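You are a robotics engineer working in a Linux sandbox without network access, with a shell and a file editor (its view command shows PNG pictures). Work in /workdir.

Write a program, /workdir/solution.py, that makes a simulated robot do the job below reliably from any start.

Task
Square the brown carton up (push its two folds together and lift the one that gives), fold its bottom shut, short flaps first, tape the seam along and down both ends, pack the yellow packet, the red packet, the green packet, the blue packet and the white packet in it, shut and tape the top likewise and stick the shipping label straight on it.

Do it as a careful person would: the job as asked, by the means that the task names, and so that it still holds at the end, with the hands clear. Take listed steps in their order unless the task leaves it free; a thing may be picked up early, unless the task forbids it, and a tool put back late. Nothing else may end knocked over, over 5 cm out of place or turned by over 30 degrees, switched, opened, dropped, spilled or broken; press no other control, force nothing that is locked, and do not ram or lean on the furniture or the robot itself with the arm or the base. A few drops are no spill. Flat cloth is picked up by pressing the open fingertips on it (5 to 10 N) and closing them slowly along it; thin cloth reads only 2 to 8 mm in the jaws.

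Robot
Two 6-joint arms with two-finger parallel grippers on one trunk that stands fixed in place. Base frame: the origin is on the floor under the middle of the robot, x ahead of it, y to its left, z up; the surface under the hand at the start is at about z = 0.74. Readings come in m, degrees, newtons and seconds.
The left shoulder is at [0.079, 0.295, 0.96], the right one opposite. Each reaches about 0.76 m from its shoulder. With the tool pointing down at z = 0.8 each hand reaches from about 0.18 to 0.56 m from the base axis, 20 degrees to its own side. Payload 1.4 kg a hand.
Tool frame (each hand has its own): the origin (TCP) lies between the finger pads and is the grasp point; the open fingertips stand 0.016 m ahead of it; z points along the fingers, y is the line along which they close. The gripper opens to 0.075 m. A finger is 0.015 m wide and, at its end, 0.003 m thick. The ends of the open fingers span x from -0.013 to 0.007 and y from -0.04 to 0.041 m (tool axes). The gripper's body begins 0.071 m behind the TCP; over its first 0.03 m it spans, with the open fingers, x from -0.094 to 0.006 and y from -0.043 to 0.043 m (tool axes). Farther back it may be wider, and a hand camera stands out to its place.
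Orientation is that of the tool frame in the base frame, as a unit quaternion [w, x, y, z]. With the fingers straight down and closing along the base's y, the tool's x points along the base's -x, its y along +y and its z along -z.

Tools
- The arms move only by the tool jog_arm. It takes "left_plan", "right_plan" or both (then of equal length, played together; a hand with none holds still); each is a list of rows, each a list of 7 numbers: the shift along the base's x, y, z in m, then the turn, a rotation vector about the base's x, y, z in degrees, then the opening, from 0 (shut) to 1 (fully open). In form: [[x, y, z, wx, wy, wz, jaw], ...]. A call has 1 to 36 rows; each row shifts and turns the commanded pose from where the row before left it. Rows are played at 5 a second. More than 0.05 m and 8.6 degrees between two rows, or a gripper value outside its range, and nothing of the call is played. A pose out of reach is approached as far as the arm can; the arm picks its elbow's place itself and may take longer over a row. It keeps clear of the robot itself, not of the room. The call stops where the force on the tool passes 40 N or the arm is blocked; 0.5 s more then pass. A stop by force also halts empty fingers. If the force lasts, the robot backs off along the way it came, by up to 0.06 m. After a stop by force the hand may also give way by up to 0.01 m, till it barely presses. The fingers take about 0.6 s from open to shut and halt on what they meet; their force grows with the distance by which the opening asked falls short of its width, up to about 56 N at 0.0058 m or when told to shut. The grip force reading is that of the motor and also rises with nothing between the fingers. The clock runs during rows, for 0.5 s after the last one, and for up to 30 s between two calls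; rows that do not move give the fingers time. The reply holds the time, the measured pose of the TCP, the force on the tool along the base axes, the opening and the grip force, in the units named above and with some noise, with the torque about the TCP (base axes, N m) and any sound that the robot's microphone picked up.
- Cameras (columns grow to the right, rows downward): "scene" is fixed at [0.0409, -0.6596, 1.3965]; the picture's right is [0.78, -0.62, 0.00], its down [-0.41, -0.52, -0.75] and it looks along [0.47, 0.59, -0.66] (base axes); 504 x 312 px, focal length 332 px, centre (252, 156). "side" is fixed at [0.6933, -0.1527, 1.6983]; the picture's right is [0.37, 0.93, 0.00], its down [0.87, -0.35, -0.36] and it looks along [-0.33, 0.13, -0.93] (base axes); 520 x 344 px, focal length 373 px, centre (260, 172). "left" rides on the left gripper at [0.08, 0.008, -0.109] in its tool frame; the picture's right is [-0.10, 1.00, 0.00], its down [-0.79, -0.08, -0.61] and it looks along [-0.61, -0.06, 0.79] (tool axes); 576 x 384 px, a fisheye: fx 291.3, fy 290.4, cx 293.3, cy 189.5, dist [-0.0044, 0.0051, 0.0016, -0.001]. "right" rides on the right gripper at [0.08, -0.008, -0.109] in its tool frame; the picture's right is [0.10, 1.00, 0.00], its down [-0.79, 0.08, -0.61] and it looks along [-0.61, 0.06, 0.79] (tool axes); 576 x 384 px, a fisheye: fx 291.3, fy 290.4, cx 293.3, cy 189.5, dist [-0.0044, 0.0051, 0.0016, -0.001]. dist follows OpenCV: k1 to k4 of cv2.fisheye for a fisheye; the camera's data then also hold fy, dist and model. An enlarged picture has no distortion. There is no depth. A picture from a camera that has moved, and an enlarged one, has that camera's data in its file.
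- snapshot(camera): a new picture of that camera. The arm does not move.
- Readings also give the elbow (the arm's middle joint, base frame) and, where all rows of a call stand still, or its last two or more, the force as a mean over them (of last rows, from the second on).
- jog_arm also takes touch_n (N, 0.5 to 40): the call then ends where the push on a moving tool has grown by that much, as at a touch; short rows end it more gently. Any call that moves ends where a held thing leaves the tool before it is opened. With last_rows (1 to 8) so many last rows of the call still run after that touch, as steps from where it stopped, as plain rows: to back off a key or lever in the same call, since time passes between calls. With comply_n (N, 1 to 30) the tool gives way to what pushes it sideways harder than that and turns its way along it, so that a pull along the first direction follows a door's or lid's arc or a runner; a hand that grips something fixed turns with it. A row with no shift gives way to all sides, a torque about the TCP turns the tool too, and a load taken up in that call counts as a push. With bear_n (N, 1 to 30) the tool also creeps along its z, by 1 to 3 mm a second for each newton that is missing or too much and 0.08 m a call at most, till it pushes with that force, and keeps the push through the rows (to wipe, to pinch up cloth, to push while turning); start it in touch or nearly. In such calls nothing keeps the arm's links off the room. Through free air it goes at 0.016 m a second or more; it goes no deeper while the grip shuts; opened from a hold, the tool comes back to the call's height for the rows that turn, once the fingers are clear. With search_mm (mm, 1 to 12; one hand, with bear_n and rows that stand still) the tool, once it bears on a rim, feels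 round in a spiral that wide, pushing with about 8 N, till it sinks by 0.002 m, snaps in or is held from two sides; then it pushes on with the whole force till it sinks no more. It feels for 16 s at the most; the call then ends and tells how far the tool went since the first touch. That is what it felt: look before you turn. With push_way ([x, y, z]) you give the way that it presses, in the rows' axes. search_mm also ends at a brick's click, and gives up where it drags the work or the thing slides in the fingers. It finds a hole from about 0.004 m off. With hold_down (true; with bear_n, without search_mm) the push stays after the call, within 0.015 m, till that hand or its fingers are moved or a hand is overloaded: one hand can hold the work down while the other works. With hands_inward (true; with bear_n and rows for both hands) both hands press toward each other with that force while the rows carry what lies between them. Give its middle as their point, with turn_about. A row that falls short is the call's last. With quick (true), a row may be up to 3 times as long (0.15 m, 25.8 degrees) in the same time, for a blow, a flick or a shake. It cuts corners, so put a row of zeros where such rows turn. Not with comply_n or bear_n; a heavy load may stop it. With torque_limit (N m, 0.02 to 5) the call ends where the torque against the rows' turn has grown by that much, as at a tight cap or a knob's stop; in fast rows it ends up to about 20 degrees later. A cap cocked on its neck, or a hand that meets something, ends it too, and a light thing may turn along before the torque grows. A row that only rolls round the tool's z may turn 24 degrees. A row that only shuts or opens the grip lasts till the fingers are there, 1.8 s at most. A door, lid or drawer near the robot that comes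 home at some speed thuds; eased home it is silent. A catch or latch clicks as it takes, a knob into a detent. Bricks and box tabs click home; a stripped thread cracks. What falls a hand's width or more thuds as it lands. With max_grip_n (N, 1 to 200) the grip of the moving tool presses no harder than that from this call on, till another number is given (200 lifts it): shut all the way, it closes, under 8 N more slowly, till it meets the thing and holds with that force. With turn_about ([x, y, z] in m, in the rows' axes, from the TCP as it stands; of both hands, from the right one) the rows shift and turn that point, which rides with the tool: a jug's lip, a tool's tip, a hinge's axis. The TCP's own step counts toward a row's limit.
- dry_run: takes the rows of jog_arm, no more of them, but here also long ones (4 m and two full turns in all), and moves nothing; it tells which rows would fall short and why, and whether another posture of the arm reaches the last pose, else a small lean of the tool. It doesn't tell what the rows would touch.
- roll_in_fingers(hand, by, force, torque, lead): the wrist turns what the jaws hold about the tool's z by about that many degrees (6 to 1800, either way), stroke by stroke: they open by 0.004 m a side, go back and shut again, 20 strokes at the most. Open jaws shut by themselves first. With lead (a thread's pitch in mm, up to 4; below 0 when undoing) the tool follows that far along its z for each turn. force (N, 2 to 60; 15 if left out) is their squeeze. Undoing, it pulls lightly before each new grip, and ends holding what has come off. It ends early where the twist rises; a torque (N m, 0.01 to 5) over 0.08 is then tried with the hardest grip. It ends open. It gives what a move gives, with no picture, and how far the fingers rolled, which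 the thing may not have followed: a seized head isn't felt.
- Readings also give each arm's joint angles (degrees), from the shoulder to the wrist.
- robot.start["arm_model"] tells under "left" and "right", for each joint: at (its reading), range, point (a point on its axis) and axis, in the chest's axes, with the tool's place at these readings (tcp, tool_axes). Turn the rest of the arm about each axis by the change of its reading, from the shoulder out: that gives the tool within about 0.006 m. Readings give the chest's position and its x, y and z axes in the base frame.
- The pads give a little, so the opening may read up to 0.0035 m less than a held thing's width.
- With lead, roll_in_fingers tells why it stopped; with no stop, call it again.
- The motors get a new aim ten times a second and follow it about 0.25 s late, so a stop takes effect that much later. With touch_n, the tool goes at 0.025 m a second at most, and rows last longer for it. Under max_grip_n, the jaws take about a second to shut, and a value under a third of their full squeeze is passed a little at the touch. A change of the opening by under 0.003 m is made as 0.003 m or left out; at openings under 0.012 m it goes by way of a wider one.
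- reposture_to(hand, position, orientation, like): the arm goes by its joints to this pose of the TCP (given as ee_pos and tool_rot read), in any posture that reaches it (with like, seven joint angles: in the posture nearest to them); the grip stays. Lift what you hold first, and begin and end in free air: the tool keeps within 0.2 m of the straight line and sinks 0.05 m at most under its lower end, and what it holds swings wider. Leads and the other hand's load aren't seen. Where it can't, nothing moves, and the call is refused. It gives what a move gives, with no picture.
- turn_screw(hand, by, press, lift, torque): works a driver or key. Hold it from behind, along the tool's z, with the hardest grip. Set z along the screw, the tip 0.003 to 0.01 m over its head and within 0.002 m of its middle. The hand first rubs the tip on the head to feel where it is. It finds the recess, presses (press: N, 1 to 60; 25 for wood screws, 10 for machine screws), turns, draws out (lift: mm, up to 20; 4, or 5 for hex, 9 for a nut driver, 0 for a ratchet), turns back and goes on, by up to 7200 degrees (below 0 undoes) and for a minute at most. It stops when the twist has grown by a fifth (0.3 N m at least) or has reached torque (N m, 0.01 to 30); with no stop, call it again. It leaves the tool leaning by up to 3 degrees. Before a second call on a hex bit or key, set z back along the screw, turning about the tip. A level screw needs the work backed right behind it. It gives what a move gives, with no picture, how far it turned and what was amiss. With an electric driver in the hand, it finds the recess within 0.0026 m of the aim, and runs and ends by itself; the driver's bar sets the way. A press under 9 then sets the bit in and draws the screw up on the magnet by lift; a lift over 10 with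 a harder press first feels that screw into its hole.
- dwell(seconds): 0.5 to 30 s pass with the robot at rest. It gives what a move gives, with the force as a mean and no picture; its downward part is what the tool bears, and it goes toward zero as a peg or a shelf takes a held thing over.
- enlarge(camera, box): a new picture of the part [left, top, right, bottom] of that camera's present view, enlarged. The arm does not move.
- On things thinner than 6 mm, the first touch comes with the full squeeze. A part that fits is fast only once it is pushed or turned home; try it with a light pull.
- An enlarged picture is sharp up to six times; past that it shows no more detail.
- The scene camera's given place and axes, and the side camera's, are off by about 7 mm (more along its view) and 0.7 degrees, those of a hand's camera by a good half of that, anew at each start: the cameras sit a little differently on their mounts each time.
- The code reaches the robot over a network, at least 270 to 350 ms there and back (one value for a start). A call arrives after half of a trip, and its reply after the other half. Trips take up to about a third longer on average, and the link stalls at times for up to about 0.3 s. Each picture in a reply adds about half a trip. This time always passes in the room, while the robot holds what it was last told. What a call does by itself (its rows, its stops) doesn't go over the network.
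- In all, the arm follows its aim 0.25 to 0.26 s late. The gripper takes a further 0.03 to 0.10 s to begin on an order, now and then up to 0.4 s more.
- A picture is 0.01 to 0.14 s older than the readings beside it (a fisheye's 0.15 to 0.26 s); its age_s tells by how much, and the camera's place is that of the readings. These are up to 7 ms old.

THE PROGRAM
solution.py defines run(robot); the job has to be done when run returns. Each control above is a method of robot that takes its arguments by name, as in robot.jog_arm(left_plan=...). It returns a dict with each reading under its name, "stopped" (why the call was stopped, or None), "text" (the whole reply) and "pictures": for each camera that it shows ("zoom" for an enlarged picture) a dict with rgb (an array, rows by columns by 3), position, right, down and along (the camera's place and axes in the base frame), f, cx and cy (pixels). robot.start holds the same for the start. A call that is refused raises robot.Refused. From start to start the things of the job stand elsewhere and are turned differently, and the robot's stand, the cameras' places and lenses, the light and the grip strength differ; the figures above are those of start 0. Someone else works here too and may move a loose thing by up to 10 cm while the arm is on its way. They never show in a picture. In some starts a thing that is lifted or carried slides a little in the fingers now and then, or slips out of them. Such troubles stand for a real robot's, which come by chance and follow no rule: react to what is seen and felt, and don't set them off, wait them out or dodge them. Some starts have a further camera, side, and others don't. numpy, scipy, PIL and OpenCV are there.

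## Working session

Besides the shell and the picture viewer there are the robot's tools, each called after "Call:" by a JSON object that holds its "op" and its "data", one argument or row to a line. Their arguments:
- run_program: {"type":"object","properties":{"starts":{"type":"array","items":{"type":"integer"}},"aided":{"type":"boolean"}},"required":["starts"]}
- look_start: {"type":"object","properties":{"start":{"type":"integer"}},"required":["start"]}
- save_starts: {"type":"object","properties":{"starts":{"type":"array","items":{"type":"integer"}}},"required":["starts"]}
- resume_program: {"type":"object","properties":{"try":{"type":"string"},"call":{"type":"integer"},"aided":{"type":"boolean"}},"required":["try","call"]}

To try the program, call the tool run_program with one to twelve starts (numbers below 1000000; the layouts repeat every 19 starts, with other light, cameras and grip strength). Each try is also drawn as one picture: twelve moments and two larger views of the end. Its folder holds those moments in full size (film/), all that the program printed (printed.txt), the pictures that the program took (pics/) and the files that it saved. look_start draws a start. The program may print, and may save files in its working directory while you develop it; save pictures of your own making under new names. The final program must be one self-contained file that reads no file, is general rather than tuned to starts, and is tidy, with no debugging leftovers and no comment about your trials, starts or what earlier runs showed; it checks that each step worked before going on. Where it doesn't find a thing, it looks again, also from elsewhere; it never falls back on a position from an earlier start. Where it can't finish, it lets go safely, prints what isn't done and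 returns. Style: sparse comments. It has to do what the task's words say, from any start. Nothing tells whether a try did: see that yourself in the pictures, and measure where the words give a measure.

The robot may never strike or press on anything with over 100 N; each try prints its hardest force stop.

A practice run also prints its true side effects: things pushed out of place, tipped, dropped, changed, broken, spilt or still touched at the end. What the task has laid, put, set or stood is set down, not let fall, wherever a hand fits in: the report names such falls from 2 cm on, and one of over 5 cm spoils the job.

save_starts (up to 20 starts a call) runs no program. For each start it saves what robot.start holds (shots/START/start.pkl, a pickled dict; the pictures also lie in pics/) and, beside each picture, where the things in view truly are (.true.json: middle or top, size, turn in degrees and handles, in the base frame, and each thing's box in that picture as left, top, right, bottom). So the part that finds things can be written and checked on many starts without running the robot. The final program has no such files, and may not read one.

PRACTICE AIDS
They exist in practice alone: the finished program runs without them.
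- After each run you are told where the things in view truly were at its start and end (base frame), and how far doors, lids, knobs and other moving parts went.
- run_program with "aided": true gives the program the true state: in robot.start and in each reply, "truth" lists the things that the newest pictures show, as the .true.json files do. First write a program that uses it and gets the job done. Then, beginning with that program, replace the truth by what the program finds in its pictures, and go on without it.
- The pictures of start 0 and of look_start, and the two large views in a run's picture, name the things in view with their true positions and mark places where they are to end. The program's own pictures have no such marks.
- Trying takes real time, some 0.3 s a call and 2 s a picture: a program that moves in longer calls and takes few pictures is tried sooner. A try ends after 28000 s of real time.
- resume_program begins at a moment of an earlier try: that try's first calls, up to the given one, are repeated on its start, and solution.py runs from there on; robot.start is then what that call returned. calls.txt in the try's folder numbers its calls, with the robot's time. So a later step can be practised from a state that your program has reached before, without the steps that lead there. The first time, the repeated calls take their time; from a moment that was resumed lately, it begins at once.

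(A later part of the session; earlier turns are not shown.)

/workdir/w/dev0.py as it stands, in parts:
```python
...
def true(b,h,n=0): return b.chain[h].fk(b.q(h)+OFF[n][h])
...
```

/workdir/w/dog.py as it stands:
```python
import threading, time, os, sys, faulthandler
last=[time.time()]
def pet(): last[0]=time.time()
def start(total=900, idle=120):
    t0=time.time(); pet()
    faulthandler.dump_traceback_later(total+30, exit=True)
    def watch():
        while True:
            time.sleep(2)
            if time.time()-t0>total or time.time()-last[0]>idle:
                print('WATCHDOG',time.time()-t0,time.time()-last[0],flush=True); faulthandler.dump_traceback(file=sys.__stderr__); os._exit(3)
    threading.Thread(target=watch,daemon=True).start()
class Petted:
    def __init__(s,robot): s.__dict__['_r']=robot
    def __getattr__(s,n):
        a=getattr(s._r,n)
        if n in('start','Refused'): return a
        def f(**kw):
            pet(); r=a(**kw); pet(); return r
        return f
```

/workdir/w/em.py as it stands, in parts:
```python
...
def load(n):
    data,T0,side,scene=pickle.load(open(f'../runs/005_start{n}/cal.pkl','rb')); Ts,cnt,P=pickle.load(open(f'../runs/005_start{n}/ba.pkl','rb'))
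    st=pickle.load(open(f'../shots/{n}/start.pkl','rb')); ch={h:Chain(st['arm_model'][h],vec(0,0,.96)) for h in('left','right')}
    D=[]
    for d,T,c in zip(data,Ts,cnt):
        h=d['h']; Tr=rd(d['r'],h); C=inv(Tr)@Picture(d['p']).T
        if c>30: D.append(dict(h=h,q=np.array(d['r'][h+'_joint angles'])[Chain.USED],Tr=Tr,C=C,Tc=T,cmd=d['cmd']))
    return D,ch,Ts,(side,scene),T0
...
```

```bash
cd /workdir; ls; ls runs | tail -10
```

```text
last
pics
runs
shots
solution.py
src
start0
w
037_start0
038_start0
039_start0
040_start0
041_start0
042_start0
043_start0
044_start0
045_start0
046_start0
```

```bash
cd /workdir; cat src/geo.py; cat w/dev0.py; cat solution.py
```

```text
import math

import cv2
import numpy as np
from scipy.optimize import least_squares
from scipy.spatial.transform import Rotation

X, Y, Z = np.eye(3)


def vec(*a):
    return np.array(a, float)


def unit(v):
    v = np.asarray(v, float)
    return v / (np.linalg.norm(v) + 1e-12)


def rotv(v):
    return cv2.Rodrigues(np.asarray(v, float))[0]


def rot(axis, deg):
    return rotv(unit(axis) * math.radians(deg))


def logr(R):
    return Rotation.from_matrix(R).as_rotvec()


def angle(R):
    return math.degrees(math.acos(min(1.0, max(-1.0, (np.trace(R) - 1) / 2))))


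def pose(p=(0, 0, 0), R=np.eye(3)):
    T = np.eye(4)
    T[:3, :3] = R
    T[:3, 3] = p
    return T


def inv(T):
    R = T[:3, :3].T
    return pose(-R @ T[:3, 3], R)


def apply(T, P):
    return np.asarray(P, float) @ T[:3, :3].T + T[:3, 3]


def about(point, axis, deg):
    R = rot(axis, deg)
    return pose(point - R @ point, R)


def shifted(T, d):
    return pose(T[:3, 3] + d, T[:3, :3])


def tool(z, x):
    """Orientation with the fingers along z and the camera side as near to x as can be."""
    z = unit(z)
    x = unit(x - np.dot(x, z) * z)
    return np.column_stack([x, np.cross(z, x), z])


def blend(A, B, s):
    w = logr(B[:3, :3] @ A[:3, :3].T)
    return pose(A[:3, 3] + s * (B[:3, 3] - A[:3, 3]), rotv(s * w) @ A[:3, :3])


def wrap(a, period=360.0):
    return (a + period / 2) % period - period / 2


def heading(v):
    return math.degrees(math.atan2(v[1], v[0]))


def level(deg):
    return vec(math.cos(math.radians(deg)), math.sin(math.radians(deg)), 0)


class Chain:
    """Kinematics of one arm, in the base frame, over its six moving joints."""
    USED = [0, 1, 3, 4, 5, 6]

    def __init__(self, model, chest):
        u = self.USED
        self.at = np.array(model['at'])[u]
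        self.lo, self.hi = np.array(model['range'])[u].T
        self.point = np.array(model['point'])[u] + chest
        self.axis = np.array([unit(a) for a in np.array(model['axis'])[u]])
        U, _, V = np.linalg.svd(np.array(model['tool_axes']).T)
        self.home = pose(np.array(model['tcp']) + chest, U @ V)

    def frames(self, q):
        R, t = np.eye(3), np.zeros(3)
        pts, axes = np.empty((6, 3)), np.empty((6, 3))
        for i, d in enumerate(np.radians(q - self.at)):
            pts[i], axes[i] = R @ self.point[i] + t, R @ self.axis[i]
            R = R @ rotv(self.axis[i] * d)
            t = pts[i] - R @ self.point[i]
        return pose(t, R) @ self.home, pts, axes

    def fk(self, q):
        return self.frames(q)[0]

    def ik(self, T, q0, iters=40):
        """Joint angles for T near q0, and the miss (m, with 0.2 m counted for a radian)."""
        q = np.array(q0, float)
        for _ in range(iters):
            F, pts, axes = self.frames(q)
            e = np.r_[T[:3, 3] - F[:3, 3], 0.2 * cv2.Rodrigues(T[:3, :3] @ F[:3, :3].T)[0].ravel()]
            miss = np.linalg.norm(e)
            if miss < 2e-4:
                break
            J = np.vstack([np.cross(axes, F[:3, 3] - pts).T, 0.2 * axes.T])
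            d = np.degrees(np.linalg.solve(J.T @ J + 1e-4 * np.eye(6), J.T @ e))
            new = np.clip(q + d * min(1, 25 / (np.abs(d).max() + 1e-9)), self.lo, self.hi)
            if np.abs(new - q).max() < 0.01:
                break
            q = new
        return q, miss

    def margin(self, q):
        return float(np.minimum(q - self.lo, self.hi - q).min())


class Picture:
    """An image with its camera; T is the camera's pose (x right, y down, z along)."""

    def __init__(self, p):
        self.rgb = np.ascontiguousarray(p['rgb'])
        self.h, self.w = self.rgb.shape[:2]
        U, _, V = np.linalg.svd(np.column_stack([p['right'], p['down'], p['along']]))
        self.T = pose(p['position'], U @ V)
        self.f = vec(p['f'], p.get('fy', p['f']))
        self.c = vec(p['cx'], p['cy']) - 0.5
        self.k = np.array(p['dist']) if p.get('model') == 'fisheye' else None

    def _bend(self, th):
        t2 = th * th
        return th * (1 + t2 * (self.k[0] + t2 * (self.k[1] + t2 * (self.k[2] + t2 * self.k[3]))))

    def pixels(self, C):
        if self.k is None:
            return C[..., :2] / np.maximum(C[..., 2:], 1e-3) * self.f + self.c
        r = np.hypot(C[..., 0], C[..., 1]) + 1e-12
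        th = np.minimum(np.arctan2(r, C[..., 2]), 1.6)
        return C[..., :2] * (self._bend(th) / r)[..., None] * self.f + self.c

    def project(self, P, T=None):
        T = self.T if T is None else T
        return self.pixels((np.asarray(P, float) - T[:3, 3]) @ T[:3, :3])

    def rays(self, uv):
        m = (np.asarray(uv, float) - self.c) / self.f
        if self.k is None:
            d = np.concatenate([m, np.ones_like(m[..., :1])], -1)
            d /= np.linalg.norm(d, axis=-1, keepdims=True)
        else:
            r = np.hypot(m[..., 0], m[..., 1]) + 1e-12
            th = r.copy()
            for _ in range(5):
                th += r - self._bend(th)
            d = np.concatenate([m * (np.sin(th) / r)[..., None], np.cos(th)[..., None]], -1)
        return d @ self.T[:3, :3].T

    def on_plane(self, uv, point, normal=Z):
        d, o = self.rays(uv), self.T[:3, 3]
        return o + d * (np.dot(point - o, normal) / (d @ normal))[..., None]
import sys, pickle, time, json
sys.path.insert(0,'/workdir/src')
from geo import *
import dog, re
np.set_printoptions(precision=4,suppress=True,linewidth=160)
START=pickle.load(open('/workdir/shots/0/start.pkl','rb'))
DOWN=tool(-Z,-X)
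def rd(r,h):
    w,x,y,z=r[h+'_tool_rot']
    return pose(r[h+'_ee_pos'],Rotation.from_quat([x,y,z,w]).as_matrix())
class Bot:
    def __init__(s,robot,limit=900,res=None):
        dog.start(limit); robot=dog.Petted(robot)
        s.robot=robot; s.r=robot.start
        if 'left_ee_pos' not in s.r: s.r=robot.dwell(seconds=0.5)
        am=robot.start.get('arm_model',START['arm_model'])
        s.chain={h:Chain(am[h],vec(0,0,.96)) for h in ('left','right')}
        s.cmd={h:rd(s.r,h) for h in ('left','right')}
        s.jaw={h:min(1,s.r[h+'_opening']/0.075) for h in ('left','right')}
        s.log=[]; s.n=0; s.states=[]
        if res:
            t=s.r['time_s']; s.states=[x for x in pickle.load(open('/workdir/runs/%s/state.pkl'%res,'rb')) if x[0]<=t+.01 or t==0]
            s.cmd,s.jaw=dict(s.states[-1][1]),dict(s.states[-1][2])
            if t==0:
                f=robot._r
                for h in s.cmd: f.c[h]=s.cmd[h]; f.q[h]=s.states[-1][3][h] if len(s.states[-1])>3 else anyik(s.chain[h],s.cmd[h])[0]
                s.r=f.rep()
    def T(s,h): return rd(s.r,h)
    def q(s,h): return np.array(s.r[h+'_joint angles'])[Chain.USED]
    def F(s,h): return np.array(s.r[h+'_ft_force'])
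    def play(s,paths,jaw={},step=0.03,turn=7,hold=0,show=True,**kw):
        # paths: hand -> list of poses
        hs=list(paths); n=len(paths[hs[0]]); rows={h:[] for h in hs}; cur={h:s.cmd[h] for h in hs}; seq={h:[] for h in hs}
        for h in hs: s.jaw[h]=jaw.get(h,s.jaw[h])
        for i in range(n):
            m=max(1,*[math.ceil(max(np.linalg.norm(paths[h][i][:3,3]-cur[h][:3,3])/step,angle(paths[h][i][:3,:3]@cur[h][:3,:3].T)/turn)-1e-6) for h in hs])
            for h in hs:
                A=cur[h]
                for k in range(1,m+1):
                    B=blend(A,paths[h][i],k/m)
                    rows[h].append([*map(float,B[:3,3]-cur[h][:3,3]),*map(float,np.degrees(logr(B[:3,:3]@cur[h][:3,:3].T))),float(s.jaw[h])]); cur[h]=B; seq[h].append(B)
        for h in hs:
            rows[h]+=[[0]*6+[float(s.jaw[h])]]*hold; seq[h]+=[cur[h]]*hold
        N=len(rows[hs[0]])
        for a in range(0,N,36):
            s.r=s.robot.jog_arm(**{h+'_plan':rows[h][a:a+36] for h in hs},**kw)
            if s.r['stopped']:
                print('STOP',s.r['stopped'])
                for h in hs: s.cmd[h]=s.T(h)
                break
            m=re.search(r'out of reach.*?row (\d+)',s.r['text'])
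            if m:
                for h in hs: s.cmd[h]=s.T(h)
                break
            for h in hs: s.cmd[h]=seq[h][min(a+35,N-1)]
        s.states.append((s.r['time_s'],dict(s.cmd),dict(s.jaw),{h:s.q(h) for h in s.cmd})); pickle.dump(s.states,open('state.pkl','wb'))
        extra=[l[:170] for l in s.r['text'].split('\n') if not l.startswith(('stops so far','stopped in','left_','right_','time_s','chest','left joints allow','right joints allow'))]
        if extra and extra!=['']: print('   >>',extra)
        if show:
            for h in hs: s.show(h)
        return s.r
    def show(s,h):
        T=s.T(h)
        print('t%.0f %s p%s e%s er%.1f F%s o%.4f g%.0f q%s'%(s.r['time_s'],h[0],np.round(T[:3,3],3),np.round((T[:3,3]-s.cmd[h][:3,3])*1000,0),angle(T[:3,:3]@s.cmd[h][:3,:3].T),s.F(h),s.r[h+'_opening'],s.r[h+'_finger_force'],np.round(s.q(h)).astype(int)))
    def go(s,h,T,jaw=None,**kw):
        return s.play({h:T if isinstance(T,list) else [T]},{} if jaw is None else {h:jaw},**kw)
    def go2(s,L,R,**kw):
        return s.play({'left':L if isinstance(L,list) else [L],'right':R if isinstance(R,list) else [R]},**kw)
    def rel(s,h,d,**kw): return s.go(h,shifted(s.cmd[h],np.array(d,float)),**kw)
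    def snap(s,cam,name=None):
        r=s.robot.snapshot(camera=cam); p=r['pictures'][cam]; s.truth=r.get('truth')
        if name: cv2.imwrite(name+'.png',p['rgb'][...,::-1])
        return p
    def zoom(s,cam,box,name=None):
        r=s.robot.enlarge(camera=cam,box=[int(b) for b in box]); p=r['pictures']['zoom']; s.truth=r.get('truth')
        if name: cv2.imwrite(name+'.png',p['rgb'][...,::-1])
        return p
    def zoomat(s,cam,P,rad,name=None):
        if not hasattr(s,'cams'): s.cams={}
        if cam not in s.cams or cam in('left','right'): s.cams[cam]=Picture(s.snap(cam))
        c=s.cams[cam]; uv=c.project(P); r=rad/np.linalg.norm(P-c.T[:3,3])*c.f[0]
        return s.zoom(cam,[max(0,uv[0]-r*1.5),max(0,uv[1]-r),min(c.w,uv[0]+r*1.5),min(c.h,uv[1]+r)],name)
    def things(s,cams=('side','scene')):
        T={}
        for c in cams:
            s.snap(c)
            for t in s.truth: T[t['name'].replace('brown ','')]=t
        return T
    def carton(s,cams=('side','scene')):
        T=s.things(cams); c=T.get('carton',{})
        print('   carton',c.get('centre'),'yaw',c.get('yaw'),'tilt',c.get('tilt'),{k[7:].replace(' flap','').replace('bottom','B').replace('top','T'):t['now'] for k,t in sorted(T.items()) if k.startswith('carton ') and 'now' in t})
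        return T
OFF={0:{'left':vec(-.2,.3,-.3,.9,.1,-.2),'right':vec(-.6,.2,0,.4,-1.2,2.8)}}
def fix(b,h,T,n=0):
    c=b.chain[h]; q,m=c.ik(T,b.q(h),80)
    if m>.002: print('IK miss',h,round(m,3),q.round())
    return c.fk(q-OFF[n][h])
def true(b,h,n=0): return b.chain[h].fk(b.q(h)+OFF[n][h])
def tip(p,R): return pose(np.array(p,float)-R[:,2]*.016,R)
def clamp_pose(sg,u,half,gam,phi,ctr):
    # sg +1 right, -1 left; u carton long axis to the right; phi 0 forward .. 90 down
    v=np.cross(Z,u); a=v*math.cos(math.radians(phi))-Z*math.sin(math.radians(phi))
    z=-sg*u*math.cos(math.radians(gam))+a*math.sin(math.radians(gam))
    R=tool(z,-sg*u)
    return pose(ctr+sg*u*half-R@vec(.006,0,.016),R)
def anyik(ch,T,seeds=([0,30,90,30,90,0],[0,30,110,-40,60,80],[0,30,110,-40,120,-80],[0,40,90,0,40,100],[0,40,90,0,140,-100],[0,30,110,-40,60,-80],[0,30,110,-40,120,80])):
    best=None
    for s in seeds:
        q,m=ch.ik(T,np.array(s,float),60); sc=(m>.001,-ch.margin(q) if m<=.001 else m)
        if best is None or sc<best[0]: best=(sc,q,m)
    return best[1],best[2]
ROLLER=vec(.139,-.05,0)
def grip(tau,gx,flip=False,gz=0):
    t=math.radians(tau); s=-1 if flip else 1
    return pose(vec(gx,-.017,gz),tool(vec(math.sin(t),0,-math.cos(t)),-s*vec(math.cos(t),0,math.sin(t))))
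def gunat(p,drag,lean):
    # roller centre at p, upright, handle leaning toward drag by lean deg
    gz=np.cross(-Z,-drag); R=rot(np.cross(Z,drag),lean)@np.column_stack([-Z,-drag,gz])
    return pose(p-R@ROLLER,R)
def sounds(r): return [l for l in r['text'].split('\n') if 'ound' in l or 'heard' in l]

def truth_of(b,word,cams=('left','side','scene','right')):
    out={}
    for c in cams:
        b.snap(c)
        for t in b.truth or []:
            if any(w in t['name'] for w in word.split('|')): t.pop('box',None); out[t['name']]=t
    for t in out.values(): print('    ',t)
    return out
def lp(u,wall,gam,phi,sg=1):
    v=np.cross(Z,u); a=v*math.cos(math.radians(phi))-Z*math.sin(math.radians(phi))
    z=sg*u*math.cos(math.radians(gam))+a*math.sin(math.radians(gam))
    return tip(wall,tool(z,a))
def short(b,cams=('side','scene')):
    T={}
    for c in cams:
        b.snap(c)
        for t in b.truth or []: T[t['name'].replace('brown ','')]=t
    w={k[7:12].strip():t['centre'] for k,t in T.items() if k.endswith('wall')}
    c=T.get('carton',{})
    print('   C',c.get('centre'),c.get('yaw'),c.get('tilt'),w,{k[7:].replace(' flap','').replace(' bottom','B').replace(' top','T').replace(' wall','W'):round(t['now']) for k,t in sorted(T.items()) if k.startswith('carton ') and 'now' in t and abs(t['now'])>2})
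    return T
def fixq(b,h,T,n=0):
    c=b.chain[h]; q,m=c.ik(T,b.q(h),80)
    if m>.001: q,m=anyik(c,T)
    if m>.002: print('IK miss',h,round(m,3),q.round())
    return q-OFF[n][h]
def jgo(b,goals,n=12,**kw):
    P={}
    for h,T in goals.items():
        c=b.chain[h]; q1=fixq(b,h,T); q0=c.ik(b.cmd[h],b.q(h))[0]
        P[h]=[c.fk(q0+(q1-q0)*s) for s in np.linspace(0,1,n+1)[1:]]
    return b.play(P,**kw)
HAND=np.array([[x,y,z] for x,z in((0,.016),(-.094,-.055),(-.094,-.09),(.006,-.09)) for y in(-.043,.043)]+[[.097,0,-.11],[.097,0,-.13],[-.072,0,-.15]])
def lowest(ch,q):
    T,P,_=ch.frames(q); H=apply(T,HAND); i=H[:,2].argmin()
    return min((H[i,2],'hand%d'%i),(P[4,2]-.04,'J5'),(P[3,2]-.04,'J4'))
def rep(b,cams=('side','scene')):
    T={}
    for c in cams:
        b.snap(c)
        for t in b.truth or []: T[t['name'].replace('brown ','')]=t
    c=T.get('carton',{})
    print('   C',c.get('centre'),c.get('yaw'),c.get('tilt'),' '.join('%s=%.0f'%(k[7:].replace(' flap','').replace(' bottom','B').replace(' top','T').replace(' wall','W'),t['now']) for k,t in sorted(T.items()) if k.startswith('carton ') and 'now' in t and abs(t['now'])>2))
    return T
def near(ch,T,q0,at=vec(0,0,.016),keep=5,wo=.02,iters=60):
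    q=np.array(q0,float); goal=apply(T,at); lo,hi=ch.lo+keep,ch.hi-keep; q=np.clip(q,lo,hi)
    for _ in range(iters):
        F,pts,axes=ch.frames(q); p=apply(F,at)
        e=np.r_[goal-p,wo*cv2.Rodrigues(T[:3,:3]@F[:3,:3].T)[0].ravel()]
        J=np.vstack([np.cross(axes,p-pts).T,wo*axes.T]); free=np.ones(6,bool)
        for _ in range(3):
            Jf=J*free; d=np.degrees(np.linalg.solve(Jf.T@Jf+1e-6*np.eye(6),Jf.T@e))
            out=((q<=lo+1e-6)&(d<0))|((q>=hi-1e-6)&(d>0))
            if not out.any(): break
            free&=~out
        new=np.clip(q+d*min(1,15/(np.abs(d).max()+1e-9)),lo,hi)
        if np.abs(new-q).max()<.01: break
        q=new
    F=ch.fk(q)
    return q,np.linalg.norm(apply(F,at)-goal),angle(T[:3,:3]@F[:3,:3].T)
def soft(b,h,T,n=0):
    c=b.chain[h]; q,m,a=near(c,T,b.q(h),keep=7)
    if m>.003 or a>12: print('soft miss',h,round(m,3),round(a),q.round())
    return c.fk(q)
import sys; sys.path.insert(0,'/workdir/w')
from dev0 import *
def run(robot):
    sys.stdout=open('log.txt','w',buffering=1)
    b=Bot(robot,600,'042_start0')
    c=vec(.401,-.214,.927); u=level(-84); v=np.cross(Z,u)
    tn=lambda a: math.tan(math.radians(a))
    def P(h,a,w,z,t,fw,x): return fix(b,h,soft(b,h,tip(c+u*a+v*w+Z*z,rot(u,fw)@tool(-Z+u*tn(t),x))))
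    H=lambda a,w,z,t=35,fw=20: P('right',a,w,z,-t,fw,-u)
    S=lambda a,w,z,t=28,fw=0: P('left',a,w,z,t,fw,-u)
    hinge=c+v*.0865
    def G(phi,back=0,up=0):
        R=tool(-Z+u*tn(62),-u); T=pose(hinge-u*.097+Z*.062-R[:,2]*back+v*up,R)
        return fix(b,'left',about(hinge,u,phi)@T)
    jgo(b,{'left':G(0,.07)},jaw={'left':.55})
    b.go('left',[G(0,.02),G(0)],step=.015,show=False)
    b.go('left',G(0),jaw=0,hold=5,max_grip_n=15); rep(b)
    for p in(10,20,40,60,80): b.go('left',[G(p)],turn=5); rep(b)
    b.zoomat('side',c,.2,'a0')
    b.go('left',[G(60),G(42)],turn=6); b.go('left',G(42),jaw=.55,hold=3); rep(b)
    b.go('left',G(42,.07),show=False)
    b.go('left',[S(-.085,.012,.085)],jaw=1); rep(b)
    b.go('left',[S(-.085,.01,.04),S(-.085,0,-.01)],step=.012); rep(b)
    b.go('right',[H(.1,-.03,.06,15,15),H(.18,0,.09,0,25)]); rep(b); b.zoomat('side',c,.2,'a3')
    truth_of(b,'gun|tape',('side','scene','right'))
```

```bash
cd /workdir
ls start0/pics runs/046_start0 runs/046_start0/film; cat w/t5.py; cat w/fake0.py; python3 -c "
import json
for t in json.load(open('shots/0/pics/000_side.true.json')) if False else []: print(t)
"; ls shots/0 shots/0/*
```

```text
runs/046_start0:
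a0.png
a3.png
calls.txt
film
film.png
log.txt
pics
printed.txt
solution.py
state.pkl

runs/046_start0/film:
00_270s.png
01_282s.png
02_284s.png
03_286s.png
04_289s.png
05_292s.png
06_302s.png
07_306s.png
08_310s.png
09_313s.png
10_315s.png
11_316s.png

start0/pics:
000_left.json
000_left.png
000_right.json
000_right.png
000_scene.json
000_scene.png
000_side.json
000_side.png
from dev0 import *
import itertools
ch={h:Chain(START['arm_model'][h],vec(0,0,.96)) for h in('left','right')}
def path(c,hd,H,G):
    d=level(hd); c=vec(*c,H)
    K=[(-.136,-.05,0),(-.136,.012,0),(-.06,.012,25),(.06,.012,45),(.136,.012,55),(.136,-.06,60),(.136,-.06,35)]
    return [gunat(c+d*s+Z*z,d,l)@G for s,z,l in K]
h='right'
for flip,hds in((False,(180,160,140,120,200,-90,-110)),(True,(90,75,110,130,50))):
  for hd in hds:
    for c in((.4,-.12),(.4,-.22),(.47,-.17),(.33,-.17)):
        s=''
        for tau in(0,15,30):
          o=[]
          for H in(.926,.841):
            P=path(c,hd,H,grip(tau,-.052,flip)); q,m=anyik(ch[h],P[0]); mg=99
            for T in P:
                q,m=ch[h].ik(T,q,80); mg=min(mg,ch[h].margin(q) if m<.001 else -m*1000)
                if mg<-9: break
            o.append('%3d'%mg if mg>-9 else '  -')
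          s+='  |'+''.join(o)
        print(flip,hd,c,s)
from dev0 import *
class Refused(Exception): pass
class Fake:
    Refused=Refused
    def __init__(s,n=0):
        s.start=pickle.load(open(f'/workdir/shots/{n}/start.pkl','rb')); s.n=n
        s.ch={h:Chain(s.start['arm_model'][h],vec(0,0,.96)) for h in('left','right')}
        s.q={h:s.ch[h].at.copy() for h in s.ch}; s.c={h:s.ch[h].fk(s.q[h]) for h in s.ch}; s.t=0; s.j={h:1 for h in s.ch}
    def rep(s,txt=''):
        r=dict(stopped=None,text=txt,time_s=s.t,pictures={})
        for h in s.ch:
            T=s.ch[h].fk(s.q[h]); x,y,z,w=Rotation.from_matrix(T[:3,:3]).as_quat()
            r[h+'_ee_pos']=list(T[:3,3]); r[h+'_tool_rot']=[w,x,y,z]; r[h+'_ft_force']=[0,0,0]; r[h+'_opening']=s.j[h]*.075; r[h+'_finger_force']=0; r[h+'_mean force']=[0,0,0]; r[h+'_wrist_torque']=[0,0,0]
            r[h+'_joint angles']=list(np.insert(s.q[h],2,0))
        return r
    def jog_arm(s,left_plan=None,right_plan=None,**kw):
        P={h:p for h,p in(('left',left_plan),('right',right_plan)) if p}
        for i in range(len(list(P.values())[0])):
            s.t+=.2
            for h,p in P.items():
                r=np.array(p[i]); assert np.linalg.norm(r[:3])<=.05 and np.linalg.norm(r[3:6])<=8.6 or kw.get('quick') or np.linalg.norm(r[3:6])<=24
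                s.c[h]=pose(s.c[h][:3,3]+r[:3],rotv(np.radians(r[3:6]))@s.c[h][:3,:3]); s.j[h]=r[6]
                s.q[h],m=s.ch[h].ik(s.c[h],s.q[h])
                if m>.003:
                    s.c[h]=s.ch[h].fk(s.q[h]); return s.rep(f'{h} hand out of reach: row {i+1} miss {m:.3f} q {s.q[h].round()}')
        s.t+=.8
        return s.rep()
    def dry_run(s,**kw): return dict(text="row 5: x")
    def dwell(s,seconds): s.t+=seconds; return s.rep()
    def snapshot(s,camera): return dict(pictures={camera:s.start['pictures'][camera]},truth=json.load(open(f'/workdir/shots/{s.n}/pics/000_{camera}.true.json'))['things'])
    def enlarge(s,camera,box): return dict(pictures={'zoom':s.start['pictures'][camera]})
    def reposture_to(s,hand,position,orientation,like=None):
        w,x,y,z=orientation; s.c[hand]=pose(position,Rotation.from_quat([x,y,z,w]).as_matrix())
        s.q[hand],m=s.ch[hand].ik(s.c[hand],s.ch[hand].at if like is None else np.array(like)[Chain.USED],100); print('repost miss',m); return s.rep()
if __name__=='__main__':
    import os; sys.path.insert(0,'/workdir'); os.makedirs('/tmp/fk',exist_ok=True); os.chdir('/tmp/fk')
    import solution; solution.run(Fake(int(sys.argv[1]) if len(sys.argv)>1 else 0))
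shots/0/start.pkl

shots/0:
pics
start.pkl

shots/0/pics:
000_left.json
000_left.png
000_left.true.json
000_right.json
000_right.png
000_right.true.json
000_scene.json
000_scene.png
000_scene.true.json
000_side.json
000_side.png
000_side.true.json
```

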